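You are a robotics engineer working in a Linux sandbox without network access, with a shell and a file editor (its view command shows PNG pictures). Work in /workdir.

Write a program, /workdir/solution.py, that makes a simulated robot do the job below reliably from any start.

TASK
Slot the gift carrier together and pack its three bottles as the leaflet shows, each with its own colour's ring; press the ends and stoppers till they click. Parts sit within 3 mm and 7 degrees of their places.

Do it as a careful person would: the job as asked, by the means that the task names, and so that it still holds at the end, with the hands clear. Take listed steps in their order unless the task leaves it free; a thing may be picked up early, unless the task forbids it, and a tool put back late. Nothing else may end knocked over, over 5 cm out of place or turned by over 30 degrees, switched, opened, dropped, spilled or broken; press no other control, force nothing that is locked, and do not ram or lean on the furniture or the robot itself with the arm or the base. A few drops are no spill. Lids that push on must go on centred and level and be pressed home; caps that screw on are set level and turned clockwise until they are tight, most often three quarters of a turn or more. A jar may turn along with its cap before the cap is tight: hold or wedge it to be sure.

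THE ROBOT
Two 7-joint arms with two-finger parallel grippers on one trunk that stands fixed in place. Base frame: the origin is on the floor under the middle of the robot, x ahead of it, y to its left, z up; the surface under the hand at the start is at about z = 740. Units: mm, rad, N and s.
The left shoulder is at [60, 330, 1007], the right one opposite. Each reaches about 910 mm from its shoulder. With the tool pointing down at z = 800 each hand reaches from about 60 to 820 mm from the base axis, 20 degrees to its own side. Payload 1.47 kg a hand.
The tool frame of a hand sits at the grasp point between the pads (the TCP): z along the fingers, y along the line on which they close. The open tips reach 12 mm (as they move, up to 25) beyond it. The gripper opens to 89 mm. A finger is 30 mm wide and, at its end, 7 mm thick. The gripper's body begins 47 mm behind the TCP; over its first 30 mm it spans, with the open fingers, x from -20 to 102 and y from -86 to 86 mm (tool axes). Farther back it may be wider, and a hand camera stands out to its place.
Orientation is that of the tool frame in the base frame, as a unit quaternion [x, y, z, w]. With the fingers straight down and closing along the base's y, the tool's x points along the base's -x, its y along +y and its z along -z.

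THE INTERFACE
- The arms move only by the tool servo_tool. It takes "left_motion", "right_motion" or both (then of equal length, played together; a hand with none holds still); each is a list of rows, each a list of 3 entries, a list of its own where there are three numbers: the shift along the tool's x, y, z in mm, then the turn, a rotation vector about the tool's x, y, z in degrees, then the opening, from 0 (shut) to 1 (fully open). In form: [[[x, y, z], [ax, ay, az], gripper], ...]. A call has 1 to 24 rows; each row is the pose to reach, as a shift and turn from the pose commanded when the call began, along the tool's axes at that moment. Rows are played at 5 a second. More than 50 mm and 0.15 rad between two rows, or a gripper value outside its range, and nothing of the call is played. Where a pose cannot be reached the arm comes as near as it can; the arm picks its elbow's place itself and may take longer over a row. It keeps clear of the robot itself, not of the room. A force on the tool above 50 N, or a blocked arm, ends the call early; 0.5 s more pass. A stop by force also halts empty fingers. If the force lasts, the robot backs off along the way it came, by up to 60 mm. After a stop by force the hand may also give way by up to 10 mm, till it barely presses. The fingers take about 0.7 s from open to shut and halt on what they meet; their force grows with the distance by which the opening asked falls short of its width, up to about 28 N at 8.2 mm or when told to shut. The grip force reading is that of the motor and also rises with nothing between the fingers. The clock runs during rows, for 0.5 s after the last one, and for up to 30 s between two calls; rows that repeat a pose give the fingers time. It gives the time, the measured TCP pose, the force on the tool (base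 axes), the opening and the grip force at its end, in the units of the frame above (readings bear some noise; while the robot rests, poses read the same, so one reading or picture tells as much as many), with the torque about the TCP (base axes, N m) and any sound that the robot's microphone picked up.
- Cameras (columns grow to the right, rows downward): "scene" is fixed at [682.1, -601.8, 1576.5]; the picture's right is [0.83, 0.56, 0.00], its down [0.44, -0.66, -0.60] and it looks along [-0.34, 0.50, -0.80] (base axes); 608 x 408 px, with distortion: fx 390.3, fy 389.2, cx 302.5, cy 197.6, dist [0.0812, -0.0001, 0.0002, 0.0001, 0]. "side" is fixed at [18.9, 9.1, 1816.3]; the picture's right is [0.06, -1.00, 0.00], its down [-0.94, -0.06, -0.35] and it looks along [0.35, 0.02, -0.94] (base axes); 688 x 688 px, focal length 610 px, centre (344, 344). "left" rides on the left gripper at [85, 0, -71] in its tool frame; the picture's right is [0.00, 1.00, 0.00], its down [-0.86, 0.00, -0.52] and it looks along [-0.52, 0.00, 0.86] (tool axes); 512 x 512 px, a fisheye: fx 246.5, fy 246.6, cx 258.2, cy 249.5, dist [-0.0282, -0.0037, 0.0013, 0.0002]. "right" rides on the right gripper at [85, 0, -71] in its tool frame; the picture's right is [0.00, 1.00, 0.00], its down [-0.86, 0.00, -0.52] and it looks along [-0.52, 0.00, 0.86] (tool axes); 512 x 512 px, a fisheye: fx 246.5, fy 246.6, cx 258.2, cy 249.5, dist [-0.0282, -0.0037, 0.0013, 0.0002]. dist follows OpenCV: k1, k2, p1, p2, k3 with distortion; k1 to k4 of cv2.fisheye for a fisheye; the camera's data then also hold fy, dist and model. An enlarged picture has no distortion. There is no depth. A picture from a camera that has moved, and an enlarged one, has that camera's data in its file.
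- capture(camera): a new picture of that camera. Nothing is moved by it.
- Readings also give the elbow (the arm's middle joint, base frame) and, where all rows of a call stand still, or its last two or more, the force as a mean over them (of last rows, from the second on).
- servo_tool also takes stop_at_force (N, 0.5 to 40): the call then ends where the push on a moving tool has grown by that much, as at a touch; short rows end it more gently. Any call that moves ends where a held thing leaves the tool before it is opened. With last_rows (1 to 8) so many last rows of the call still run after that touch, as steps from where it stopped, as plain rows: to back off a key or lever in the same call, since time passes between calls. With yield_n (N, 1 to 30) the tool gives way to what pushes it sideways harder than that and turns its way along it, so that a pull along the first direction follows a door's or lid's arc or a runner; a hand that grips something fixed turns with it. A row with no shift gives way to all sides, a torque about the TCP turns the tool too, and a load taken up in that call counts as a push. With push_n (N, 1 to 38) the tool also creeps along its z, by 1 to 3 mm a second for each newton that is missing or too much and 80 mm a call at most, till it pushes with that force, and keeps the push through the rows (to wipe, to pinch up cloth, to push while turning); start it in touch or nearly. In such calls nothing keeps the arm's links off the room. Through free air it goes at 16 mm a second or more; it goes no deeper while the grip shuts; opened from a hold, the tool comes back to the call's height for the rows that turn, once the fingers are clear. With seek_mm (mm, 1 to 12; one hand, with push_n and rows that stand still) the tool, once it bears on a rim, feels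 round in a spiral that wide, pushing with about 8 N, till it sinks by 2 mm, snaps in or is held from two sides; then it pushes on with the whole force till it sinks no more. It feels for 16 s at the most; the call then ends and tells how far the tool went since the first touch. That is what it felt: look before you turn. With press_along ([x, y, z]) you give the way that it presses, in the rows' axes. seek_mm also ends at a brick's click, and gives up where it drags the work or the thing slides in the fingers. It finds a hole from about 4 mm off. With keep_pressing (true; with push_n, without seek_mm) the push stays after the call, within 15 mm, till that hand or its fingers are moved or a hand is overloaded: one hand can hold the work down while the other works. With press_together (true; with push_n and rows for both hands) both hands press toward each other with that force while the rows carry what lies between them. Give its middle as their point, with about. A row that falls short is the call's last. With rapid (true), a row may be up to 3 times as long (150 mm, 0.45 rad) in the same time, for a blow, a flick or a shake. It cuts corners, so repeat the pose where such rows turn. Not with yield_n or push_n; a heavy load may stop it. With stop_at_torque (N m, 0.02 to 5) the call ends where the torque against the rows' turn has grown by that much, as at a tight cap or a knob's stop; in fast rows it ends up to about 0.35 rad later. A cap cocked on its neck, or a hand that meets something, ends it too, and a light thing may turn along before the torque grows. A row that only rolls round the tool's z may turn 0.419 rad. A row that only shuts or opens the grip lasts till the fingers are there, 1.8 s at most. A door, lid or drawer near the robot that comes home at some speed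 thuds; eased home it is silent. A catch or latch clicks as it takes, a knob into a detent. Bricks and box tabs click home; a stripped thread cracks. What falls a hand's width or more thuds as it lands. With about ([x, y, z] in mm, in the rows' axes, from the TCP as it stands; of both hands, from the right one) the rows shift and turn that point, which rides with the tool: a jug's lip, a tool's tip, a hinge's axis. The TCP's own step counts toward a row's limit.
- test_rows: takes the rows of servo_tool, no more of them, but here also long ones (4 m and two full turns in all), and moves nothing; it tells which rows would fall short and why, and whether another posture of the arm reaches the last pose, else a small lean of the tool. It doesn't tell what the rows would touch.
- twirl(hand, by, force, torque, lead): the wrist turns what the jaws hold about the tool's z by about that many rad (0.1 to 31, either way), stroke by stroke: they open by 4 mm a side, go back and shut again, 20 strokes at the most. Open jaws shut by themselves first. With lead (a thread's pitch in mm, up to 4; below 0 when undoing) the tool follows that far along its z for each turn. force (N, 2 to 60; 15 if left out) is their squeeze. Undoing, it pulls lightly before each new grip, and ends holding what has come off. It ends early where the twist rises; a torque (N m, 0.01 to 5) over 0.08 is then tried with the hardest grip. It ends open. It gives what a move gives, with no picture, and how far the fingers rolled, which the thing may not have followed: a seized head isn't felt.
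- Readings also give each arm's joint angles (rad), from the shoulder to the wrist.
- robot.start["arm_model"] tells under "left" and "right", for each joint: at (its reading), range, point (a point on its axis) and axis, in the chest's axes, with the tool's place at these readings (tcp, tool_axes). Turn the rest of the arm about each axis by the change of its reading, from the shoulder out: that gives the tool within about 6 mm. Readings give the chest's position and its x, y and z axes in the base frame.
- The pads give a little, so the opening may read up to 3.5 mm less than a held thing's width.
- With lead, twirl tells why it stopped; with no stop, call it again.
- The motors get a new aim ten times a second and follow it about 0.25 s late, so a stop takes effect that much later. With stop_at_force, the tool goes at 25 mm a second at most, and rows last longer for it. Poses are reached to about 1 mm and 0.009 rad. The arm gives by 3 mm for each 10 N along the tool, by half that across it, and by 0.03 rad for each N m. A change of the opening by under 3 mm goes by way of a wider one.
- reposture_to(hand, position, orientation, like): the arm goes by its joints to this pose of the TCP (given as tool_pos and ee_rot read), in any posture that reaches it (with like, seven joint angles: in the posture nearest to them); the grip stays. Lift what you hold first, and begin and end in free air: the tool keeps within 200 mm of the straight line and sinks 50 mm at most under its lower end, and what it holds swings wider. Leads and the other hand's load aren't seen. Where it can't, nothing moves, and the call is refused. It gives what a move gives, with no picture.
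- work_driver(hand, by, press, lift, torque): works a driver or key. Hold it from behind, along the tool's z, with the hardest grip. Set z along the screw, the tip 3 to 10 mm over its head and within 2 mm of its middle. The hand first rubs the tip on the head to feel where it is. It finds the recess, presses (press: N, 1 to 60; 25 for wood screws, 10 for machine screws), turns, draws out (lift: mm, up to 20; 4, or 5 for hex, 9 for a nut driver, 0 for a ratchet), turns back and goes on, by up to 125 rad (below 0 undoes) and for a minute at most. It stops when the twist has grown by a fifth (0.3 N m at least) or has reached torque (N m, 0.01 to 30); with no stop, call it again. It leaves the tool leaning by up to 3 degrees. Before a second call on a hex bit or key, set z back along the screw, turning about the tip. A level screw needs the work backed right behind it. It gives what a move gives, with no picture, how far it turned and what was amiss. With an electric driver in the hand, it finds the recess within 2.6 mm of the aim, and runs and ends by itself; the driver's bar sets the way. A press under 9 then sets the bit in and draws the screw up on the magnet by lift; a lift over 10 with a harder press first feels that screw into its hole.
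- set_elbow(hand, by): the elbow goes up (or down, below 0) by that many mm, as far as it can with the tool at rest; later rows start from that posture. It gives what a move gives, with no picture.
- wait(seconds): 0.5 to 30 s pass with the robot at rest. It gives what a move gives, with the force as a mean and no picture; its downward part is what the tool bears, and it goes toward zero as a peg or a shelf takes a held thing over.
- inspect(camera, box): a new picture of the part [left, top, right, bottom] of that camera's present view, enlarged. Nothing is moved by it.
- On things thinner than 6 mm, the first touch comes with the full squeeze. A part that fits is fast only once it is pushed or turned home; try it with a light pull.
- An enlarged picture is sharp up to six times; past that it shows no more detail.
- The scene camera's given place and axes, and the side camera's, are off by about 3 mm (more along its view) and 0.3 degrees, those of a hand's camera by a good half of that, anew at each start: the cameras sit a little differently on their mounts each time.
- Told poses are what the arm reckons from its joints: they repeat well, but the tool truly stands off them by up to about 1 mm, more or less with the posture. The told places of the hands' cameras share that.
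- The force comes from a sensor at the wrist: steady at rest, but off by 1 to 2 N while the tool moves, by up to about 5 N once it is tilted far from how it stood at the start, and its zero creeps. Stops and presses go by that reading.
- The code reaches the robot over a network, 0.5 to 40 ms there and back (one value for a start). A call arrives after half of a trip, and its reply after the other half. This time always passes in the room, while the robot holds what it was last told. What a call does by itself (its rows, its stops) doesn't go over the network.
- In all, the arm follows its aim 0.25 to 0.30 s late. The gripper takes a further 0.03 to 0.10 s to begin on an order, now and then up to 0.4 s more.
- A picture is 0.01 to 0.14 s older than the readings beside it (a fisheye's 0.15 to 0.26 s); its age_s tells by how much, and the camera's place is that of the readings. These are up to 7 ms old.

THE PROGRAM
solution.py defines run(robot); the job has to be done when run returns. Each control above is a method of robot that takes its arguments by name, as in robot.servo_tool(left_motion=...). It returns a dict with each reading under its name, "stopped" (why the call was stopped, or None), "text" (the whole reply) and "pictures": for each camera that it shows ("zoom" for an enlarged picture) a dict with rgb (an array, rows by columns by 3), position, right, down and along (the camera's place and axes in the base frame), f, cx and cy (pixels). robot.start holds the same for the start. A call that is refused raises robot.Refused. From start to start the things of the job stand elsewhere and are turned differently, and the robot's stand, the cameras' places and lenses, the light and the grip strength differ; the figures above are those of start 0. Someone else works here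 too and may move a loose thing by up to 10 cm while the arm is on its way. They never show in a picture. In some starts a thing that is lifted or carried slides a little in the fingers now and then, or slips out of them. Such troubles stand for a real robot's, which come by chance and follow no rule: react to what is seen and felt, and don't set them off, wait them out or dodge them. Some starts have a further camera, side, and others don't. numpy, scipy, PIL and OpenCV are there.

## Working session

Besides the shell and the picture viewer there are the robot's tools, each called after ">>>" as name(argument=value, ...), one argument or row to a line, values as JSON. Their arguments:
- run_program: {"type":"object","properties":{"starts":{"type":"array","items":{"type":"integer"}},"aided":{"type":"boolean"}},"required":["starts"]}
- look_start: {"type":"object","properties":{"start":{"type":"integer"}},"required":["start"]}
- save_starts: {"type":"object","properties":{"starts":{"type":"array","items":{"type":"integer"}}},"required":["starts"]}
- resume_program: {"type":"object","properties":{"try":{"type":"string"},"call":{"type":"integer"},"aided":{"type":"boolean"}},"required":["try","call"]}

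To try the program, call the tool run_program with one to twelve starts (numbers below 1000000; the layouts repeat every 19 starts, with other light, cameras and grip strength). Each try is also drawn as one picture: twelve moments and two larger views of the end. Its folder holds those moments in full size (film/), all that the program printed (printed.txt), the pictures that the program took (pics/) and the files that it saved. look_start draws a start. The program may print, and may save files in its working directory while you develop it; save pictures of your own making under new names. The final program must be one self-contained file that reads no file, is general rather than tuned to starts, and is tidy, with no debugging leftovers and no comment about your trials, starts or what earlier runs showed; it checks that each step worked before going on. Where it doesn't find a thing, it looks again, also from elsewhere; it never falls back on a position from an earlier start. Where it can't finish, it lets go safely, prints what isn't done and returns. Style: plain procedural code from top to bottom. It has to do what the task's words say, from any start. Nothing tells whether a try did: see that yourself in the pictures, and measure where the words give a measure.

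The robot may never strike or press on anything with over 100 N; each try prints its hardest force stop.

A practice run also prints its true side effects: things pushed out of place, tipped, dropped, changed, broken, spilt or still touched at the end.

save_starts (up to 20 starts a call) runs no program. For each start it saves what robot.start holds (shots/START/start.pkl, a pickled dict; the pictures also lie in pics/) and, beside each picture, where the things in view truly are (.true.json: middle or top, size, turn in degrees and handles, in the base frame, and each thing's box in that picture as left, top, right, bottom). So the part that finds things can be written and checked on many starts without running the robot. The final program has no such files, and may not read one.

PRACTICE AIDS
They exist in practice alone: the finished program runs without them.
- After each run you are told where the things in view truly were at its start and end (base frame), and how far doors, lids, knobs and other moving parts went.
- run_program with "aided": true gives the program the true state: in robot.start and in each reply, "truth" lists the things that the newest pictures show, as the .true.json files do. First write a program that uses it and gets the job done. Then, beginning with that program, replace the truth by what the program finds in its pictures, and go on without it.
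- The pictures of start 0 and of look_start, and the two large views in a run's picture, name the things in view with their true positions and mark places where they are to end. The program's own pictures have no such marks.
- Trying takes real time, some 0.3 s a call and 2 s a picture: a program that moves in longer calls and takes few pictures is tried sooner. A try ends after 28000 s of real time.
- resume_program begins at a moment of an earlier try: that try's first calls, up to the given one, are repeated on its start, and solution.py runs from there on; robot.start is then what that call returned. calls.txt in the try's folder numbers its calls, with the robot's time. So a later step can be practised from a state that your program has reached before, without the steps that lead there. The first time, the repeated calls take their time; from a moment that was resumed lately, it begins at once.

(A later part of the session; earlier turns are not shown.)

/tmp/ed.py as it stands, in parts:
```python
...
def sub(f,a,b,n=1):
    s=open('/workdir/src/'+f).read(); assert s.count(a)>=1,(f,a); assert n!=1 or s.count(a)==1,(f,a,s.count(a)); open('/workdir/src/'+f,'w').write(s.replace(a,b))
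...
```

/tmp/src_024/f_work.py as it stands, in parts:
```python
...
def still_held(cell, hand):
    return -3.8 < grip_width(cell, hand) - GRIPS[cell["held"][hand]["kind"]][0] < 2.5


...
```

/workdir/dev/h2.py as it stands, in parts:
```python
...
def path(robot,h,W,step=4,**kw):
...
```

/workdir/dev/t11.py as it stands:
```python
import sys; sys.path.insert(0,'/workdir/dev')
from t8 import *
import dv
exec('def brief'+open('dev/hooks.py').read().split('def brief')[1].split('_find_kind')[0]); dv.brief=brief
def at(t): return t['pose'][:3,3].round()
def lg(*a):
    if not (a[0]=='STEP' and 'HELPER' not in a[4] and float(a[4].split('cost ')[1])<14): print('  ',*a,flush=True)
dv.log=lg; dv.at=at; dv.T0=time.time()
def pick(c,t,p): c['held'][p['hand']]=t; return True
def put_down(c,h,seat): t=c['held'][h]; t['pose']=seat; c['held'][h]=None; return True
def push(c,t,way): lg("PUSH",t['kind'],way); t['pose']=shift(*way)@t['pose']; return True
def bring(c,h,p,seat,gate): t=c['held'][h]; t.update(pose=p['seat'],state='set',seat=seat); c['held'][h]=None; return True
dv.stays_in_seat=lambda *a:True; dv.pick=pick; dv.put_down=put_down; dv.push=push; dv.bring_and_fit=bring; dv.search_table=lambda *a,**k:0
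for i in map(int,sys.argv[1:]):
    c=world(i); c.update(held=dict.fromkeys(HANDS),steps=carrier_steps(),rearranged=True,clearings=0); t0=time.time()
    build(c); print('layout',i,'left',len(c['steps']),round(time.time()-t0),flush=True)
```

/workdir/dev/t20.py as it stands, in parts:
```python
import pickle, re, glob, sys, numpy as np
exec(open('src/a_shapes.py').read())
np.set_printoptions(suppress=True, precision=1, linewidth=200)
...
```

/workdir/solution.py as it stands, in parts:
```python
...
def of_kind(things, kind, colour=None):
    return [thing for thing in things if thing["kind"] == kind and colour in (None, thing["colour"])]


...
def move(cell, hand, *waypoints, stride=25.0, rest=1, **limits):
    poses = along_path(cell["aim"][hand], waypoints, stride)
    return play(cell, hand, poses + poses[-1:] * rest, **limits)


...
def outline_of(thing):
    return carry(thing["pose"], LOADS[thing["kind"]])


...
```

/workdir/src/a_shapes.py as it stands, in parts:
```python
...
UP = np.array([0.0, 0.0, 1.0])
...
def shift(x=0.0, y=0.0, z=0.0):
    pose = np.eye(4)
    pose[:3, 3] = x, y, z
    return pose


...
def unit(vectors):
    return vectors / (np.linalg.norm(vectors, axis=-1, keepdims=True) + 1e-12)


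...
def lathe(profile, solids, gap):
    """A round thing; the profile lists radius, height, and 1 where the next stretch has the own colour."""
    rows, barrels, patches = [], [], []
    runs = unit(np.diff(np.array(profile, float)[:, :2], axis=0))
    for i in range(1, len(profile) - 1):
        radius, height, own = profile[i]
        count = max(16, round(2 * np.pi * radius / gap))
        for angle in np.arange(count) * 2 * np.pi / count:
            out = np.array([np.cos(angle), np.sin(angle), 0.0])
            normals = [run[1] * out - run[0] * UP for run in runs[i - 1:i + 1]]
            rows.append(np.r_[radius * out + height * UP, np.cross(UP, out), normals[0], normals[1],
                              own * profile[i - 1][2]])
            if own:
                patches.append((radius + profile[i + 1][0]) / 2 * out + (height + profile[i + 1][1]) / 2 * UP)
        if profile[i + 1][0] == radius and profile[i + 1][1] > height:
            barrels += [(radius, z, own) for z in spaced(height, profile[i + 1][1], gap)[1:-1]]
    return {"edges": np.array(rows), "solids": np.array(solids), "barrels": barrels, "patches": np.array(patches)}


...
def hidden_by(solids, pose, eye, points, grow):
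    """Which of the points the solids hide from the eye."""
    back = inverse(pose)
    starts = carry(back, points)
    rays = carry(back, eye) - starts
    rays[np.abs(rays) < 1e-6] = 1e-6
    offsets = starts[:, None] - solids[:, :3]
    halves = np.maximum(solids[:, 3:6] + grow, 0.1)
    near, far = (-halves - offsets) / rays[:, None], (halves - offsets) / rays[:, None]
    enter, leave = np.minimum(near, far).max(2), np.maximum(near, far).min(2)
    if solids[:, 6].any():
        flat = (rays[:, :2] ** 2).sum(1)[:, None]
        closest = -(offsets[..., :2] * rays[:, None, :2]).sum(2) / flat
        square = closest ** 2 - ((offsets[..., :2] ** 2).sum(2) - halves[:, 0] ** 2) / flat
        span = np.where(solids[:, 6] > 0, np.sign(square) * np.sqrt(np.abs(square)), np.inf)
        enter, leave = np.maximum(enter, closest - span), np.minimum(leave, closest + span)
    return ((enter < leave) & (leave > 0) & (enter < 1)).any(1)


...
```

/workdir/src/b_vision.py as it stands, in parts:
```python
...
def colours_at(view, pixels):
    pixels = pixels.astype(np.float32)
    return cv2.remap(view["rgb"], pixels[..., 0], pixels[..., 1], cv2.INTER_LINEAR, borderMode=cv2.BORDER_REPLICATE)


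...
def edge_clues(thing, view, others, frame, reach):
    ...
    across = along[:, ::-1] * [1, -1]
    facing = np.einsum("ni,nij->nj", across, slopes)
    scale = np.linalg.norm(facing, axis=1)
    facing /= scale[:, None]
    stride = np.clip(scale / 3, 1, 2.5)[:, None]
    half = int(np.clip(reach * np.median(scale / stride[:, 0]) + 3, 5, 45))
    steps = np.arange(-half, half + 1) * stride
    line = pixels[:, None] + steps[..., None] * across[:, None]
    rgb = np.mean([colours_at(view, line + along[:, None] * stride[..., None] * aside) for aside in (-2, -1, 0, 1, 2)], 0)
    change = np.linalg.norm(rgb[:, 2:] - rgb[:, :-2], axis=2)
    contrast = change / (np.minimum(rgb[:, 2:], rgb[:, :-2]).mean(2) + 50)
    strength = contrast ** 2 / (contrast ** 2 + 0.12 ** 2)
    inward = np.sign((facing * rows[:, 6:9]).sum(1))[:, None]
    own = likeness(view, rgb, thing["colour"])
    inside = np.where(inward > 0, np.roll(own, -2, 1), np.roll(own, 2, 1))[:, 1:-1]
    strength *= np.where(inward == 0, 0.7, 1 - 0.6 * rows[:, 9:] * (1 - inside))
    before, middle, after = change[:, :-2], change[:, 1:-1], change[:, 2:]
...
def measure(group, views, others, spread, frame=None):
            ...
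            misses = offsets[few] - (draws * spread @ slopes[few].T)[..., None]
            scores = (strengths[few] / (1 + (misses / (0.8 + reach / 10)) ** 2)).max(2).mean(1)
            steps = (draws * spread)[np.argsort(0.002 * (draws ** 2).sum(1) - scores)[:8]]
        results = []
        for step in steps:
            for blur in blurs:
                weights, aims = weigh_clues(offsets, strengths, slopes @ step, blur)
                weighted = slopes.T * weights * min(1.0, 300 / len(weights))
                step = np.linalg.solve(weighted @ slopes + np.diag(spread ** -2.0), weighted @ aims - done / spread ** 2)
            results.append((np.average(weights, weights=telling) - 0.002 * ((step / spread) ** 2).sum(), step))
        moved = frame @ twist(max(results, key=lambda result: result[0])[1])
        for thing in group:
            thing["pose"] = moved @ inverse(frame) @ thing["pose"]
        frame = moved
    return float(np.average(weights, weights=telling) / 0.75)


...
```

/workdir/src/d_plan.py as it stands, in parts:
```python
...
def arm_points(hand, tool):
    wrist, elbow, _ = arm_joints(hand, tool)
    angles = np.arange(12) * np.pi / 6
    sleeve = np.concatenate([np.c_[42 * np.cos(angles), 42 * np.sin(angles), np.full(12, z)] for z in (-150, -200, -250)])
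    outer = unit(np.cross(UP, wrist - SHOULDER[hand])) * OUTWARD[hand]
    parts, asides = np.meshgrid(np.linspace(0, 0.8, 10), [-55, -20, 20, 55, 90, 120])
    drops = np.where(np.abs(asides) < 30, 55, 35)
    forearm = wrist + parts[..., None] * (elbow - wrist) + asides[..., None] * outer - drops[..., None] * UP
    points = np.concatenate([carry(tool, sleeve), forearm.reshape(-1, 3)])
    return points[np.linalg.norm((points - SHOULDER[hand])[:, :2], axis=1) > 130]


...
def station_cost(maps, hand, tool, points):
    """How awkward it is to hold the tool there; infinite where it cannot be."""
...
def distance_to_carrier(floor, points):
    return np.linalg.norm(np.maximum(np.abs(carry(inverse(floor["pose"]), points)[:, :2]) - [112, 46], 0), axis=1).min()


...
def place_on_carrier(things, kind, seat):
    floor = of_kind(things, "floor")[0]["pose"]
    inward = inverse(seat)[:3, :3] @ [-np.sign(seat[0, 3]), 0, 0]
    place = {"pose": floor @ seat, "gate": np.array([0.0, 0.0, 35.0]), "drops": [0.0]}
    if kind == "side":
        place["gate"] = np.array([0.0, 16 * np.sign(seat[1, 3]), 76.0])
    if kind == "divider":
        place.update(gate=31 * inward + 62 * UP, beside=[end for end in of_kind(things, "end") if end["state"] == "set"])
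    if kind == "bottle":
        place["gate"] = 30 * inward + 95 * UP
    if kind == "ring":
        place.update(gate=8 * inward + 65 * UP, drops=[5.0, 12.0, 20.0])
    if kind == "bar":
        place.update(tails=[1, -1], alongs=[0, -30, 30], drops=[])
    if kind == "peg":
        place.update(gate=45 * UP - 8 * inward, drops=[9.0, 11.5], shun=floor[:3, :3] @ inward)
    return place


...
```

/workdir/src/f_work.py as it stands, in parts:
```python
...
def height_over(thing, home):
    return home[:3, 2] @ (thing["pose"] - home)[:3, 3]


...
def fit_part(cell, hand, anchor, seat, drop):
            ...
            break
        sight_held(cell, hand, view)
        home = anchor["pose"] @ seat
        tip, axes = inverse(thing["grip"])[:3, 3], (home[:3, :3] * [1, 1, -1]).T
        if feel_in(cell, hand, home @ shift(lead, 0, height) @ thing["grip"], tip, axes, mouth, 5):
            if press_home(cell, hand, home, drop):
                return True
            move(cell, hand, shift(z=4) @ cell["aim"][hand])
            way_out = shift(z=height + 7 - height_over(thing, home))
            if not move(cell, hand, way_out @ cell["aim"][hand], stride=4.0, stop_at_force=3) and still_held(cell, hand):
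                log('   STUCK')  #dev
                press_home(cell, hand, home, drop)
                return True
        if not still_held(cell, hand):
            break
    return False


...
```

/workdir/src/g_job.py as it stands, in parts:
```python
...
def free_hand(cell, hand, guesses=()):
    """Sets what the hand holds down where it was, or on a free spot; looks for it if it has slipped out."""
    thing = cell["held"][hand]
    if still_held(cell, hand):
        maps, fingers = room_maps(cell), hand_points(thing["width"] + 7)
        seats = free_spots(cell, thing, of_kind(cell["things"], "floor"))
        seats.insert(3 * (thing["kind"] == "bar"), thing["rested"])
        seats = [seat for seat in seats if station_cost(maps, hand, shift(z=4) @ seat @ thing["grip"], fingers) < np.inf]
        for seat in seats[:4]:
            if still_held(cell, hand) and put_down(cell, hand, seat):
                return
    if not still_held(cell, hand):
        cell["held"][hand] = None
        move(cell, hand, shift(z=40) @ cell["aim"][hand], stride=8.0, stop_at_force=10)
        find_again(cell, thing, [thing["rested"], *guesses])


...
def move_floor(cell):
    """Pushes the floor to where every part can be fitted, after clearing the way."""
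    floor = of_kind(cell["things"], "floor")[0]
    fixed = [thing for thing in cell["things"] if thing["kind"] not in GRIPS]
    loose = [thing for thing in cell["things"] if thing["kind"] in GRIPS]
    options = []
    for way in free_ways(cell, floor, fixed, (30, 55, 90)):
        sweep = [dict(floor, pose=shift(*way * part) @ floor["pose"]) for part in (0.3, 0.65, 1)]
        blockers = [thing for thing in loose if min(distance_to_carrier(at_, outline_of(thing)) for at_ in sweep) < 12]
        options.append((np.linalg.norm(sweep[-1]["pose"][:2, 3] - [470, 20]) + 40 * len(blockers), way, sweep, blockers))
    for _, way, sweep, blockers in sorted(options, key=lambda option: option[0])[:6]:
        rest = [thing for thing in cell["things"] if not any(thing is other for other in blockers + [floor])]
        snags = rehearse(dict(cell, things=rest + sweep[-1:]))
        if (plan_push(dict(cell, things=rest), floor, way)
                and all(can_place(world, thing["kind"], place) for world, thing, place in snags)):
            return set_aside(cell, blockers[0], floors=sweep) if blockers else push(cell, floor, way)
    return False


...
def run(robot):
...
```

```bash
cd /workdir && python3 - <<'E'
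import sys; sys.path.insert(0,'dev')
from ed import *
sub('a_shapes.py','''normals = [run[1] * out - run[0] * UP for run in runs[i - 1:i + 1]]''','''normals = [slope[1] * out - slope[0] * UP for slope in slopes[i - 1:i + 1]]''')
sub('a_shapes.py','''    runs = unit(np.diff''','''    slopes = unit(np.diff''')
sub('a_shapes.py','''enter, leave = np.minimum(near''','''enter, emerge = np.minimum(near''')
sub('a_shapes.py','''enter, leave = np.maximum(enter, closest - span), np.minimum(leave, closest + span)''','''enter, emerge = np.maximum(enter, closest - span), np.minimum(emerge, closest + span)''')
sub('a_shapes.py','''((enter < leave) & (leave > 0) & (enter < 1))''','''((enter < emerge) & (emerge > 0) & (enter < 1))''')
sub('b_vision.py','''    rgb = np.mean([colours_at(view, line + along[:, None] * stride[..., None] * aside) for aside in (-2, -1, 0, 1, 2)], 0)''','''    rgb = np.mean([colours_at(view, line + along[:, None] * stride[..., None] * aside) for aside in range(-2, 3)], 0)''')
sub('b_vision.py','''                step = np.linalg.solve(weighted @ slopes + np.diag(spread ** -2.0), weighted @ aims - done / spread ** 2)''','''                stiffness = weighted @ slopes + np.diag(spread ** -2.0)
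                step = np.linalg.solve(stiffness, weighted @ aims - done / spread ** 2)''')
sub('d_plan.py','''    sleeve = np.concatenate([np.c_[42 * np.cos(angles), 42 * np.sin(angles), np.full(12, z)] for z in (-150, -200, -250)])''','''    sleeve = [(42 * np.cos(angle), 42 * np.sin(angle), z) for z in (-150, -200, -250) for angle in angles]''')
sub('d_plan.py','''        place.update(gate=31 * inward + 62 * UP, beside=[end for end in of_kind(things, "end") if end["state"] == "set"])''','''        ends = [end for end in of_kind(things, "end") if end["state"] == "set"]
        place.update(gate=31 * inward + 62 * UP, beside=ends)''')
sub('f_work.py','''            way_out = shift(z=height + 7 - height_over(thing, home))
            if not move(cell, hand, way_out @ cell["aim"][hand], stride=4.0, stop_at_force=3) and still_held(cell, hand):''','''            way_out = shift(z=height + 7 - height_over(thing, home)) @ cell["aim"][hand]
            if not move(cell, hand, way_out, stride=4.0, stop_at_force=3) and still_held(cell, hand):''')
sub('g_job.py','''        seats = [seat for seat in seats if station_cost(maps, hand, shift(z=4) @ seat @ thing["grip"], fingers) < np.inf]''','''        seats = [seat for seat in seats
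                 if station_cost(maps, hand, shift(z=4) @ seat @ thing["grip"], fingers) < np.inf]''')
sub('g_job.py','''        blockers = [thing for thing in loose if min(distance_to_carrier(at_, outline_of(thing)) for at_ in sweep) < 12]
        options.append((np.linalg.norm(sweep[-1]["pose"][:2, 3] - [470, 20]) + 40 * len(blockers), way, sweep, blockers))''','''        blockers = [thing for thing in loose
                    if min(distance_to_carrier(stage, outline_of(thing)) for stage in sweep) < 12]
        cost = np.linalg.norm(sweep[-1]["pose"][:2, 3] - [470, 20]) + 40 * len(blockers)
        options.append((cost, way, sweep, blockers))''')
E
grep -n "leave\|runs" src/a_shapes.py; ./mk.sh final; awk 'length>120{print NR": "$0}' solution.py; python3 dev/lint.py; python3 dev/t11.py 4 | tail -1; ./mk.sh; python3 -c "
for s in range(114,133): print(s,s%19,end='; ')"
```

```text
96:        runs = unit(np.roll(corners, -1, 0) - corners)
97:        normals = np.c_[runs[:, 1], -runs[:, 0], np.zeros(len(runs))]
2166 solution.py
unused top []
move unused set() missing {'stride', 'rest'} shadows set()
layout 4 left 0 12
2233 solution.py
114 0; 115 1; 116 2; 117 3; 118 4; 119 5; 120 6; 121 7; 122 8; 123 9; 124 10; 125 11; 126 12; 127 13; 128 14; 129 15; 130 16; 131 17; 132 18; 
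```

>>> run_program(
  starts=[114,115,116,117,120,121,122,123,127,131,132,126],
)

```text
start 114: the program ran to its end; ended at 931 s after 515 calls; force stops 0; side effects: none; picture: runs/033_start114/film.png
truly, at the start (base frame, mm): carrier floor middle [338.0, 83.0, 748.0], turned -81.0 degrees; carrier side middle [279.0, 368.0, 771.0], turned -92.0 degrees; carrier divider middle [477.0, 366.0, 772.0], turned -92.0 degrees; handle peg middle [528.0, 80.0, 757.0], turned 109.0 degrees; carrier side middle [324.0, 366.0, 771.0], turned -92.0 degrees; carrier divider middle [476.0, 320.0, 772.0], turned -92.0 degrees; handle peg middle [230.0, 145.0, 757.0], turned 160.0 degrees; handle bar middle [365.0, 64.0, 762.0], turned 56.0 degrees; red gift bottle middle [383.0, -297.0, 821.0], turned -130.0 degrees; red neck ring middle [381.0, -430.0, 746.0], turned -171.0 degrees; yellow gift bottle middle [480.0, -315.0, 821.0], turned -90.0 degrees; yellow neck ring middle [385.0, -155.0, 752.0], turned -90.0 degrees; blue gift bottle middle [480.0, -155.0, 821.0], turned -90.0 degrees; blue neck ring middle [602.0, -311.0, 746.0], turned 39.0 degrees; carrier end middle [480.0, 462.0, 853.0], turned -92.0 degrees; carrier end middle [479.0, 414.0, 853.0], turned -92.0 degrees
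truly, at the end (base frame, mm): carrier floor middle [338.0, 84.0, 748.0], turned -81.0 degrees; carrier side middle [308.0, 79.0, 789.0], turned -81.0 degrees; carrier divider middle [334.0, 115.0, 800.0], turned -81.0 degrees; handle peg middle [322.0, 190.0, 943.0], turned -157.0 degrees; carrier side middle [369.0, 89.0, 789.0], turned -81.0 degrees; carrier divider middle [344.0, 53.0, 800.0], turned -81.0 degrees; handle peg middle [355.0, -20.0, 943.0], turned -126.0 degrees; handle bar middle [338.0, 85.0, 938.0], turned -81.0 degrees; red gift bottle middle [330.0, 146.0, 831.0], turned -106.0 degrees; red neck ring middle [329.0, 145.0, 870.0], turned 20.0 degrees; yellow gift bottle middle [338.0, 85.0, 831.0], turned -6.0 degrees; yellow neck ring middle [339.0, 85.0, 870.0], turned -112.0 degrees; blue gift bottle middle [348.0, 24.0, 831.0], turned -111.0 degrees; blue neck ring middle [347.0, 25.0, 870.0], turned -39.0 degrees; carrier end middle [353.0, -9.0, 852.0], turned -81.0 degrees; carrier end middle [323.0, 177.0, 852.0], turned -81.0 degrees

start 115: the program ran to its end; ended at 911 s after 532 calls; force stops 0; side effects: none; picture: runs/033_start115/film.png
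truly, at the start (base frame, mm): carrier floor middle [548.0, 107.0, 748.0], turned -86.0 degrees; carrier side middle [427.0, 395.0, 771.0], turned -90.0 degrees; carrier divider middle [625.0, 399.0, 772.0], turned -90.0 degrees; handle peg middle [381.0, 391.0, 757.0], turned -133.0 degrees; carrier side middle [472.0, 395.0, 771.0], turned -90.0 degrees; carrier divider middle [625.0, 353.0, 772.0], turned -90.0 degrees; handle peg middle [748.0, 341.0, 757.0], turned 79.0 degrees; handle bar middle [504.0, 174.0, 762.0], turned -18.0 degrees; red gift bottle middle [669.0, 0.0, 815.0], turned -24.0 degrees; red neck ring middle [528.0, -182.0, 752.0], turned -149.0 degrees; yellow gift bottle middle [624.0, -233.0, 821.0], turned 68.0 degrees; yellow neck ring middle [507.0, -84.0, 752.0], turned -179.0 degrees; blue gift bottle middle [613.0, -114.0, 821.0], turned -180.0 degrees; blue neck ring middle [597.0, -386.0, 746.0], turned -40.0 degrees; carrier end middle [625.0, 495.0, 853.0], turned -90.0 degrees; carrier end middle [625.0, 447.0, 853.0], turned -90.0 degrees
truly, at the end (base frame, mm): carrier floor middle [548.0, 108.0, 748.0], turned -86.0 degrees; carrier side middle [579.0, 110.0, 789.0], turned 94.0 degrees; carrier divider middle [551.0, 77.0, 800.0], turned -86.0 degrees; handle peg middle [541.0, 214.0, 943.0], turned -57.0 degrees; carrier side middle [518.0, 106.0, 789.0], turned 94.0 degrees; carrier divider middle [547.0, 139.0, 800.0], turned -86.0 degrees; handle peg middle [555.0, 1.0, 943.0], turned -6.0 degrees; handle bar middle [548.0, 107.0, 938.0], turned 94.0 degrees; red gift bottle middle [545.0, 170.0, 831.0], turned 115.0 degrees; red neck ring middle [546.0, 169.0, 870.0], turned -26.0 degrees; yellow gift bottle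 middle [549.0, 108.0, 831.0], turned 132.0 degrees; yellow neck ring middle [549.0, 109.0, 870.0], turned -144.0 degrees; blue gift bottle middle [552.0, 46.0, 831.0], turned 139.0 degrees; blue neck ring middle [552.0, 46.0, 870.0], turned 20.0 degrees; carrier end middle [555.0, 14.0, 852.0], turned -86.0 degrees; carrier end middle [542.0, 202.0, 852.0], turned -86.0 degrees

start 116: the program ran to its end; ended at 944 s after 550 calls; force stops 0; side effects: none; picture: runs/033_start116/film.png
truly, at the start (base frame, mm): carrier floor middle [530.0, 31.0, 748.0], turned -89.0 degrees; carrier side middle [427.0, 295.0, 771.0], turned -90.0 degrees; carrier divider middle [625.0, 299.0, 772.0], turned -90.0 degrees; handle peg middle [363.0, 325.0, 757.0], turned 59.0 degrees; carrier side middle [472.0, 295.0, 771.0], turned -90.0 degrees; carrier divider middle [625.0, 253.0, 772.0], turned -90.0 degrees; handle peg middle [374.0, 236.0, 757.0], turned -75.0 degrees; handle bar middle [431.0, 19.0, 746.0], turned 78.0 degrees; red gift bottle middle [757.0, -314.0, 815.0], turned -55.0 degrees; red neck ring middle [493.0, -376.0, 752.0], turned 29.0 degrees; yellow gift bottle middle [625.0, -286.0, 821.0], turned -32.0 degrees; yellow neck ring middle [646.0, -376.0, 752.0], turned -131.0 degrees; blue gift bottle middle [639.0, 49.0, 815.0], turned 71.0 degrees; blue neck ring middle [619.0, -200.0, 752.0], turned -80.0 degrees; carrier end middle [625.0, 395.0, 853.0], turned -90.0 degrees; carrier end middle [625.0, 347.0, 853.0], turned -90.0 degrees
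truly, at the end (base frame, mm): carrier floor middle [531.0, 31.0, 748.0], turned -88.0 degrees; carrier side middle [562.0, 32.0, 789.0], turned 92.0 degrees; carrier divider middle [531.0, 62.0, 800.0], turned 92.0 degrees; handle peg middle [535.0, -75.0, 943.0], turned -25.0 degrees; carrier side middle [500.0, 30.0, 789.0], turned -88.0 degrees; carrier divider middle [533.0, 0.0, 800.0], turned -88.0 degrees; handle peg middle [528.0, 138.0, 943.0], turned 13.0 degrees; handle bar middle [531.0, 31.0, 938.0], turned 92.0 degrees; red gift bottle middle [529.0, 94.0, 831.0], turned 37.0 degrees; red neck ring middle [530.0, 94.0, 870.0], turned 47.0 degrees; yellow gift bottle middle [532.0, 32.0, 831.0], turned 44.0 degrees; yellow neck ring middle [532.0, 32.0, 870.0], turned -24.0 degrees; blue gift bottle middle [534.0, -32.0, 831.0], turned 12.0 degrees; blue neck ring middle [535.0, -31.0, 870.0], turned -76.0 degrees; carrier end middle [534.0, -64.0, 852.0], turned -88.0 degrees; carrier end middle [528.0, 125.0, 852.0], turned -88.0 degrees

start 117: the program ran to its end; ended at 880 s after 501 calls; force stops 0; side effects: none; picture: runs/033_start117/film.png
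truly, at the start (base frame, mm): carrier floor middle [590.0, 76.0, 748.0], turned -92.0 degrees; carrier side middle [480.0, 369.0, 771.0], turned -92.0 degrees; carrier divider middle [678.0, 368.0, 772.0], turned -92.0 degrees; handle peg middle [484.0, 164.0, 757.0], turned -7.0 degrees; carrier side middle [525.0, 368.0, 771.0], turned -92.0 degrees; carrier divider middle [677.0, 322.0, 772.0], turned -92.0 degrees; handle peg middle [869.0, 332.0, 757.0], turned -171.0 degrees; handle bar middle [575.0, 164.0, 762.0], turned -100.0 degrees; red gift bottle middle [808.0, -212.0, 815.0], turned 94.0 degrees; red neck ring middle [500.0, -278.0, 752.0], turned -53.0 degrees; yellow gift bottle middle [706.0, 4.0, 815.0], turned -21.0 degrees; yellow neck ring middle [725.0, 168.0, 746.0], turned 27.0 degrees; blue gift bottle middle [696.0, 82.0, 815.0], turned -89.0 degrees; blue neck ring middle [595.0, -209.0, 752.0], turned -84.0 degrees; carrier end middle [680.0, 464.0, 853.0], turned -92.0 degrees; carrier end middle [679.0, 416.0, 853.0], turned -92.0 degrees
truly, at the end (base frame, mm): carrier floor middle [590.0, 74.0, 748.0], turned -91.0 degrees; carrier side middle [621.0, 74.0, 789.0], turned -91.0 degrees; carrier divider middle [591.0, 105.0, 800.0], turned -91.0 degrees; handle peg middle [592.0, 181.0, 943.0], turned 25.0 degrees; carrier side middle [559.0, 75.0, 789.0], turned 89.0 degrees; carrier divider middle [589.0, 43.0, 800.0], turned -91.0 degrees; handle peg middle [588.0, -32.0, 943.0], turned 131.0 degrees; handle bar middle [590.0, 74.0, 938.0], turned -91.0 degrees; red gift bottle middle [593.0, 137.0, 831.0], turned 164.0 degrees; red neck ring middle [592.0, 136.0, 870.0], turned -42.0 degrees; yellow gift bottle middle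 [590.0, 74.0, 831.0], turned -68.0 degrees; yellow neck ring middle [589.0, 75.0, 870.0], turned -75.0 degrees; blue gift bottle middle [589.0, 12.0, 831.0], turned 180.0 degrees; blue neck ring middle [589.0, 12.0, 870.0], turned -13.0 degrees; carrier end middle [588.0, -20.0, 852.0], turned -91.0 degrees; carrier end middle [592.0, 169.0, 852.0], turned -91.0 degrees

start 120: the program ran to its end; ended at 649 s after 353 calls; force stops 0; side effects: none; picture: runs/033_start120/film.png
truly, at the start (base frame, mm): carrier floor middle [595.0, -95.0, 748.0], turned -90.0 degrees; carrier side middle [477.0, 195.0, 771.0], turned -90.0 degrees; carrier divider middle [675.0, 199.0, 772.0], turned -90.0 degrees; handle peg middle [716.0, -130.0, 757.0], turned -73.0 degrees; carrier side middle [522.0, 195.0, 771.0], turned -90.0 degrees; carrier divider middle [675.0, 153.0, 772.0], turned -90.0 degrees; handle peg middle [440.0, -83.0, 757.0], turned 124.0 degrees; handle bar middle [516.0, -52.0, 746.0], turned 73.0 degrees; red gift bottle middle [571.0, -328.0, 821.0], turned -98.0 degrees; red neck ring middle [559.0, -564.0, 746.0], turned 74.0 degrees; yellow gift bottle middle [680.0, -465.0, 821.0], turned -90.0 degrees; yellow neck ring middle [706.0, -213.0, 746.0], turned 150.0 degrees; blue gift bottle middle [680.0, -305.0, 821.0], turned -90.0 degrees; blue neck ring middle [463.0, -203.0, 746.0], turned 62.0 degrees; carrier end middle [675.0, 295.0, 853.0], turned -90.0 degrees; carrier end middle [675.0, 247.0, 853.0], turned -90.0 degrees
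truly, at the end (base frame, mm): carrier floor middle [595.0, -95.0, 748.0], turned -90.0 degrees; carrier side middle [626.0, -95.0, 789.0], turned -90.0 degrees; carrier divider middle [595.0, -64.0, 800.0], turned -90.0 degrees; handle peg middle [716.0, -130.0, 757.0], turned -73.0 degrees; carrier side middle [564.0, -95.0, 789.0], turned -90.0 degrees; carrier divider middle [595.0, -126.0, 800.0], turned -90.0 degrees; handle peg middle [440.0, -83.0, 757.0], turned 124.0 degrees; handle bar middle [516.0, -52.0, 746.0], turned 73.0 degrees; red gift bottle middle [596.0, -32.0, 831.0], turned -22.0 degrees; red neck ring middle [597.0, -32.0, 870.0], turned 75.0 degrees; yellow gift bottle middle [596.0, -94.0, 831.0], turned 0.0 degrees; yellow neck ring middle [596.0, -94.0, 870.0], turned -60.0 degrees; blue gift bottle middle [596.0, -157.0, 831.0], turned -179.0 degrees; blue neck ring middle [596.0, -157.0, 870.0], turned -105.0 degrees; carrier end middle [595.0, -189.0, 852.0], turned -90.0 degrees; carrier end middle [595.0, 0.0, 852.0], turned -90.0 degrees
Not done: stopper, bar, peg, peg

start 121: the program ran to its end; ended at 909 s after 461 calls; force stops 0; side effects: none; picture: runs/033_start121/film.png
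truly, at the start (base frame, mm): carrier floor middle [627.0, 15.0, 748.0], turned -90.0 degrees; carrier side middle [472.0, 317.0, 771.0], turned -97.0 degrees; carrier divider middle [669.0, 296.0, 772.0], turned -97.0 degrees; handle peg middle [601.0, -127.0, 757.0], turned -133.0 degrees; carrier side middle [517.0, 311.0, 771.0], turned -97.0 degrees; carrier divider middle [663.0, 250.0, 772.0], turned -97.0 degrees; handle peg middle [718.0, 5.0, 757.0], turned -23.0 degrees; handle bar middle [608.0, 77.0, 762.0], turned -3.0 degrees; red gift bottle middle [518.0, -14.0, 815.0], turned 116.0 degrees; red neck ring middle [566.0, -462.0, 746.0], turned -105.0 degrees; yellow gift bottle middle [680.0, -365.0, 821.0], turned -90.0 degrees; yellow neck ring middle [728.0, -444.0, 746.0], turned 179.0 degrees; blue gift bottle middle [664.0, -245.0, 821.0], turned 42.0 degrees; blue neck ring middle [467.0, -108.0, 746.0], turned 121.0 degrees; carrier end middle [681.0, 391.0, 853.0], turned -97.0 degrees; carrier end middle [675.0, 343.0, 853.0], turned -97.0 degrees
truly, at the end (base frame, mm): carrier floor middle [569.0, 13.0, 748.0], turned -90.0 degrees; carrier side middle [601.0, 14.0, 789.0], turned 90.0 degrees; carrier divider middle [570.0, -18.0, 800.0], turned -89.0 degrees; handle peg middle [601.0, -127.0, 757.0], turned -133.0 degrees; carrier side middle [538.0, 13.0, 789.0], turned 90.0 degrees; carrier divider middle [570.0, 45.0, 800.0], turned -89.0 degrees; handle peg middle [718.0, 5.0, 757.0], turned -23.0 degrees; handle bar middle [574.0, 488.0, 746.0], turned -2.0 degrees; red gift bottle middle [569.0, 76.0, 831.0], turned 176.0 degrees; red neck ring middle [569.0, 75.0, 870.0], turned 60.0 degrees; yellow gift bottle middle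 [571.0, 14.0, 831.0], turned -15.0 degrees; yellow neck ring middle [679.0, -318.0, 752.0], turned -5.0 degrees; blue gift bottle middle [571.0, -49.0, 831.0], turned -48.0 degrees; blue neck ring middle [467.0, -108.0, 746.0], turned 121.0 degrees; carrier end middle [570.0, -81.0, 852.0], turned -90.0 degrees; carrier end middle [569.0, 108.0, 852.0], turned -89.0 degrees
Not done: yellow ring, blue ring, stopper, stopper, stopper, bar, peg, peg

start 122: the program ran to its end; ended at 857 s after 489 calls; force stops 0; side effects: none; picture: runs/033_start122/film.png
truly, at the start (base frame, mm): carrier floor middle [537.0, 32.0, 748.0], turned -173.0 degrees; carrier side middle [378.0, 317.0, 771.0], turned -93.0 degrees; carrier divider middle [576.0, 310.0, 772.0], turned -93.0 degrees; handle peg middle [491.0, 295.0, 763.0], turned 47.0 degrees; carrier side middle [423.0, 315.0, 771.0], turned -93.0 degrees; carrier divider middle [573.0, 265.0, 772.0], turned -93.0 degrees; handle peg middle [591.0, 124.0, 757.0], turned 113.0 degrees; handle bar middle [334.0, 369.0, 748.0], turned -92.0 degrees; red gift bottle middle [716.0, -342.0, 815.0], turned 32.0 degrees; red neck ring middle [465.0, -431.0, 746.0], turned -97.0 degrees; yellow gift bottle middle [600.0, -313.0, 821.0], turned -113.0 degrees; yellow neck ring middle [566.0, -229.0, 752.0], turned -19.0 degrees; blue gift bottle middle [580.0, -155.0, 821.0], turned -90.0 degrees; blue neck ring middle [436.0, -225.0, 752.0], turned -131.0 degrees; carrier end middle [581.0, 406.0, 853.0], turned -93.0 degrees; carrier end middle [578.0, 358.0, 853.0], turned -93.0 degrees
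truly, at the end (base frame, mm): carrier floor middle [537.0, 32.0, 748.0], turned -173.0 degrees; carrier side middle [541.0, 1.0, 789.0], turned -173.0 degrees; carrier divider middle [568.0, 36.0, 800.0], turned -173.0 degrees; handle peg middle [643.0, 45.0, 943.0], turned 90.0 degrees; carrier side middle [533.0, 63.0, 789.0], turned -173.0 degrees; carrier divider middle [507.0, 28.0, 800.0], turned -173.0 degrees; handle peg middle [432.0, 20.0, 943.0], turned -162.0 degrees; handle bar middle [537.0, 32.0, 938.0], turned 7.0 degrees; red gift bottle middle [597.0, 39.0, 831.0], turned 39.0 degrees; red neck ring middle [598.0, 40.0, 870.0], turned -13.0 degrees; yellow gift bottle middle [538.0, 32.0, 831.0], turned -91.0 degrees; yellow neck ring middle [537.0, 31.0, 870.0], turned 1.0 degrees; blue gift bottle middle [476.0, 25.0, 831.0], turned 82.0 degrees; blue neck ring middle [476.0, 25.0, 870.0], turned -135.0 degrees; carrier end middle [444.0, 21.0, 852.0], turned -173.0 degrees; carrier end middle [631.0, 44.0, 852.0], turned -173.0 degrees

start 123: the program ran to its end; ended at 763 s after 447 calls; force stops 0; side effects: none; picture: runs/033_start123/film.png
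truly, at the start (base frame, mm): carrier floor middle [392.0, -123.0, 748.0], turned -175.0 degrees; carrier side middle [327.0, 245.0, 771.0], turned -90.0 degrees; carrier divider middle [525.0, 249.0, 772.0], turned -90.0 degrees; handle peg middle [564.0, -44.0, 757.0], turned 159.0 degrees; carrier side middle [372.0, 245.0, 771.0], turned -90.0 degrees; carrier divider middle [525.0, 203.0, 772.0], turned -90.0 degrees; handle peg middle [569.0, -6.0, 757.0], turned -91.0 degrees; handle bar middle [580.0, 413.0, 746.0], turned -21.0 degrees; red gift bottle middle [530.0, -335.0, 821.0], turned -90.0 degrees; red neck ring middle [426.0, -491.0, 746.0], turned 144.0 degrees; yellow gift bottle middle [530.0, -415.0, 821.0], turned -90.0 degrees; yellow neck ring middle [461.0, -359.0, 752.0], turned 77.0 degrees; blue gift bottle middle [530.0, -255.0, 821.0], turned -90.0 degrees; blue neck ring middle [658.0, -351.0, 746.0], turned -101.0 degrees; carrier end middle [525.0, 345.0, 853.0], turned -90.0 degrees; carrier end middle [525.0, 297.0, 853.0], turned -90.0 degrees
truly, at the end (base frame, mm): carrier floor middle [392.0, -123.0, 748.0], turned -175.0 degrees; carrier side middle [395.0, -154.0, 789.0], turned -175.0 degrees; carrier divider middle [423.0, -121.0, 800.0], turned -175.0 degrees; handle peg middle [497.0, -114.0, 943.0], turned 68.0 degrees; carrier side middle [389.0, -93.0, 789.0], turned 5.0 degrees; carrier divider middle [362.0, -127.0, 800.0], turned -175.0 degrees; handle peg middle [285.0, -133.0, 943.0], turned 18.0 degrees; handle bar middle [391.0, -123.0, 938.0], turned -175.0 degrees; red gift bottle middle [455.0, -118.0, 831.0], turned -40.0 degrees; red neck ring middle [453.0, -118.0, 870.0], turned -123.0 degrees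; yellow gift bottle middle [393.0, -123.0, 831.0], turned -55.0 degrees; yellow neck ring middle [393.0, -124.0, 870.0], turned 110.0 degrees; blue gift bottle middle [332.0, -128.0, 831.0], turned -160.0 degrees; blue neck ring middle [331.0, -128.0, 870.0], turned 41.0 degrees; carrier end middle [486.0, -115.0, 852.0], turned -175.0 degrees; carrier end middle [298.0, -132.0, 852.0], turned -175.0 degrees

start 127: the program ran to its end; ended at 862 s after 506 calls; force stops 0; side effects: none; picture: runs/033_start127/film.png
truly, at the start (base frame, mm): carrier floor middle [384.0, 53.0, 748.0], turned 33.0 degrees; carrier side middle [327.0, 295.0, 771.0], turned -90.0 degrees; carrier divider middle [525.0, 299.0, 772.0], turned -90.0 degrees; handle peg middle [624.0, 364.0, 757.0], turned -21.0 degrees; carrier side middle [372.0, 295.0, 771.0], turned -90.0 degrees; carrier divider middle [525.0, 253.0, 772.0], turned -90.0 degrees; handle peg middle [422.0, 340.0, 763.0], turned 22.0 degrees; handle bar middle [448.0, 438.0, 746.0], turned -179.0 degrees; red gift bottle middle [435.0, -99.0, 815.0], turned -66.0 degrees; red neck ring middle [667.0, -362.0, 746.0], turned 53.0 degrees; yellow gift bottle middle [569.0, -493.0, 815.0], turned 37.0 degrees; yellow neck ring middle [572.0, -19.0, 746.0], turned 54.0 degrees; blue gift bottle middle [530.0, -205.0, 821.0], turned -90.0 degrees; blue neck ring middle [475.0, -306.0, 752.0], turned -172.0 degrees; carrier end middle [525.0, 395.0, 853.0], turned -90.0 degrees; carrier end middle [525.0, 347.0, 853.0], turned -90.0 degrees
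truly, at the end (base frame, mm): carrier floor middle [386.0, 54.0, 748.0], turned 33.0 degrees; carrier side middle [403.0, 28.0, 789.0], turned 33.0 degrees; carrier divider middle [412.0, 71.0, 800.0], turned -147.0 degrees; handle peg middle [476.0, 111.0, 943.0], turned 13.0 degrees; carrier side middle [369.0, 80.0, 789.0], turned 33.0 degrees; carrier divider middle [360.0, 37.0, 800.0], turned -147.0 degrees; handle peg middle [296.0, -2.0, 943.0], turned -102.0 degrees; handle bar middle [386.0, 55.0, 938.0], turned -148.0 degrees; red gift bottle middle [438.0, 88.0, 831.0], turned 37.0 degrees; red neck ring middle [437.0, 88.0, 870.0], turned 87.0 degrees; yellow gift bottle middle [387.0, 55.0, 831.0], turned 100.0 degrees; yellow neck ring middle [387.0, 55.0, 870.0], turned 94.0 degrees; blue gift bottle middle [335.0, 21.0, 831.0], turned 3.0 degrees; blue neck ring middle [334.0, 21.0, 870.0], turned -139.0 degrees; carrier end middle [306.0, 3.0, 852.0], turned -148.0 degrees; carrier end middle [465.0, 105.0, 852.0], turned -147.0 degrees

start 131: the program ran to its end; ended at 815 s after 475 calls; force stops 0; side effects: none; picture: runs/033_start131/film.png
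truly, at the start (base frame, mm): carrier floor middle [565.0, 8.0, 748.0], turned 5.0 degrees; carrier side middle [427.0, 345.0, 771.0], turned -90.0 degrees; carrier divider middle [625.0, 349.0, 772.0], turned -90.0 degrees; handle peg middle [671.0, 141.0, 757.0], turned -51.0 degrees; carrier side middle [472.0, 345.0, 771.0], turned -90.0 degrees; carrier divider middle [625.0, 303.0, 772.0], turned -90.0 degrees; handle peg middle [699.0, 99.0, 757.0], turned 115.0 degrees; handle bar middle [527.0, 488.0, 746.0], turned -180.0 degrees; red gift bottle middle [537.0, -258.0, 821.0], turned 13.0 degrees; red neck ring middle [422.0, -416.0, 746.0], turned 69.0 degrees; yellow gift bottle middle [630.0, -315.0, 821.0], turned -90.0 degrees; yellow neck ring middle [519.0, -167.0, 752.0], turned -123.0 degrees; blue gift bottle middle [575.0, 139.0, 815.0], turned -5.0 degrees; blue neck ring middle [555.0, -336.0, 752.0], turned 165.0 degrees; carrier end middle [625.0, 445.0, 853.0], turned -90.0 degrees; carrier end middle [625.0, 397.0, 853.0], turned -90.0 degrees
truly, at the end (base frame, mm): carrier floor middle [565.0, 8.0, 748.0], turned 5.0 degrees; carrier side middle [568.0, -23.0, 789.0], turned -175.0 degrees; carrier divider middle [597.0, 11.0, 800.0], turned -175.0 degrees; handle peg middle [672.0, 18.0, 943.0], turned -37.0 degrees; carrier side middle [562.0, 39.0, 789.0], turned -175.0 degrees; carrier divider middle [535.0, 5.0, 800.0], turned -175.0 degrees; handle peg middle [460.0, -2.0, 943.0], turned -62.0 degrees; handle bar middle [566.0, 8.0, 938.0], turned -175.0 degrees; red gift bottle middle [628.0, 14.0, 831.0], turned -28.0 degrees; red neck ring middle [627.0, 13.0, 870.0], turned 147.0 degrees; yellow gift bottle middle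 [567.0, 9.0, 831.0], turned -70.0 degrees; yellow neck ring middle [565.0, 9.0, 870.0], turned -179.0 degrees; blue gift bottle middle [503.0, 3.0, 831.0], turned -168.0 degrees; blue neck ring middle [504.0, 3.0, 870.0], turned -100.0 degrees; carrier end middle [471.0, 0.0, 852.0], turned -175.0 degrees; carrier end middle [659.0, 17.0, 852.0], turned -175.0 degrees

start 132: the program ran to its end; ended at 558 s after 275 calls; force stops 0; side effects: none; picture: runs/033_start132/film.png
truly, at the start (base frame, mm): carrier floor middle [538.0, 82.0, 748.0], turned -83.0 degrees; carrier side middle [479.0, 405.0, 771.0], turned -93.0 degrees; carrier divider middle [677.0, 399.0, 772.0], turned -93.0 degrees; handle peg middle [427.0, 112.0, 757.0], turned -61.0 degrees; carrier side middle [524.0, 403.0, 771.0], turned -93.0 degrees; carrier divider middle [675.0, 353.0, 772.0], turned -93.0 degrees; handle peg middle [698.0, 191.0, 757.0], turned 103.0 degrees; handle bar middle [561.0, 105.0, 762.0], turned -90.0 degrees; red gift bottle middle [680.0, -185.0, 821.0], turned -90.0 degrees; red neck ring middle [799.0, -207.0, 746.0], turned 64.0 degrees; yellow gift bottle middle [680.0, -265.0, 821.0], turned -90.0 degrees; yellow neck ring middle [588.0, -391.0, 746.0], turned -173.0 degrees; blue gift bottle middle [680.0, -105.0, 821.0], turned -90.0 degrees; blue neck ring middle [650.0, -26.0, 746.0], turned 116.0 degrees; carrier end middle [682.0, 495.0, 853.0], turned -93.0 degrees; carrier end middle [680.0, 447.0, 853.0], turned -93.0 degrees
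truly, at the end (base frame, mm): carrier floor middle [538.0, 82.0, 748.0], turned -83.0 degrees; carrier side middle [569.0, 85.0, 789.0], turned 97.0 degrees; carrier divider middle [542.0, 51.0, 800.0], turned -83.0 degrees; handle peg middle [427.0, 112.0, 757.0], turned -61.0 degrees; carrier side middle [507.0, 78.0, 789.0], turned 97.0 degrees; carrier divider middle [534.0, 113.0, 800.0], turned -83.0 degrees; handle peg middle [698.0, 191.0, 757.0], turned 103.0 degrees; handle bar middle [528.0, -425.0, 746.0], turned 142.0 degrees; red gift bottle middle [531.0, 145.0, 831.0], turned -8.0 degrees; red neck ring middle [895.0, -183.0, 746.0], turned 64.0 degrees; yellow gift bottle middle [538.0, 82.0, 831.0], turned -4.0 degrees; yellow neck ring middle [588.0, -391.0, 746.0], turned -173.0 degrees; blue gift bottle middle [546.0, 20.0, 831.0], turned -143.0 degrees; blue neck ring middle [650.0, -26.0, 746.0], turned 116.0 degrees; carrier end middle [549.0, -12.0, 852.0], turned -83.0 degrees; carrier end middle [526.0, 176.0, 852.0], turned -83.0 degrees
Not done: red ring, yellow ring, blue ring, stopper, stopper, stopper, bar, peg, peg

start 126: the program ran to its end; ended at 765 s after 458 calls; force stops 0; side effects: none; picture: runs/033_start126/film.png
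truly, at the start (base frame, mm): carrier floor middle [410.0, -111.0, 748.0], turned 139.0 degrees; carrier side middle [375.0, 191.0, 771.0], turned -83.0 degrees; carrier divider middle [571.0, 220.0, 772.0], turned -83.0 degrees; handle peg middle [520.0, 135.0, 763.0], turned -52.0 degrees; carrier side middle [420.0, 197.0, 771.0], turned -83.0 degrees; carrier divider middle [577.0, 175.0, 772.0], turned -83.0 degrees; handle peg middle [490.0, 105.0, 763.0], turned -81.0 degrees; handle bar middle [423.0, -4.0, 746.0], turned 166.0 degrees; red gift bottle middle [580.0, -385.0, 821.0], turned -90.0 degrees; red neck ring middle [425.0, -587.0, 746.0], turned 118.0 degrees; yellow gift bottle middle [580.0, -465.0, 821.0], turned -90.0 degrees; yellow neck ring middle [757.0, -473.0, 746.0], turned -32.0 degrees; blue gift bottle middle [580.0, -305.0, 821.0], turned -90.0 degrees; blue neck ring middle [508.0, -367.0, 752.0], turned 90.0 degrees; carrier end middle [559.0, 316.0, 853.0], turned -83.0 degrees; carrier end middle [565.0, 268.0, 853.0], turned -83.0 degrees
truly, at the end (base frame, mm): carrier floor middle [411.0, -111.0, 748.0], turned 139.0 degrees; carrier side middle [431.0, -88.0, 789.0], turned -41.0 degrees; carrier divider middle [387.0, -91.0, 800.0], turned 139.0 degrees; handle peg middle [491.0, -182.0, 943.0], turned -143.0 degrees; carrier side middle [390.0, -135.0, 789.0], turned -41.0 degrees; carrier divider middle [434.0, -132.0, 800.0], turned 139.0 degrees; handle peg middle [331.0, -41.0, 943.0], turned 0.0 degrees; handle bar middle [411.0, -111.0, 938.0], turned 139.0 degrees; red gift bottle middle [363.0, -71.0, 831.0], turned 50.0 degrees; red neck ring middle [365.0, -70.0, 870.0], turned -114.0 degrees; yellow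 gift bottle middle [413.0, -111.0, 831.0], turned -101.0 degrees; yellow neck ring middle [412.0, -112.0, 870.0], turned -24.0 degrees; blue gift bottle middle [457.0, -152.0, 831.0], turned -131.0 degrees; blue neck ring middle [456.0, -151.0, 870.0], turned 94.0 degrees; carrier end middle [339.0, -49.0, 852.0], turned 139.0 degrees; carrier end middle [482.0, -173.0, 852.0], turned 139.0 degrees
```

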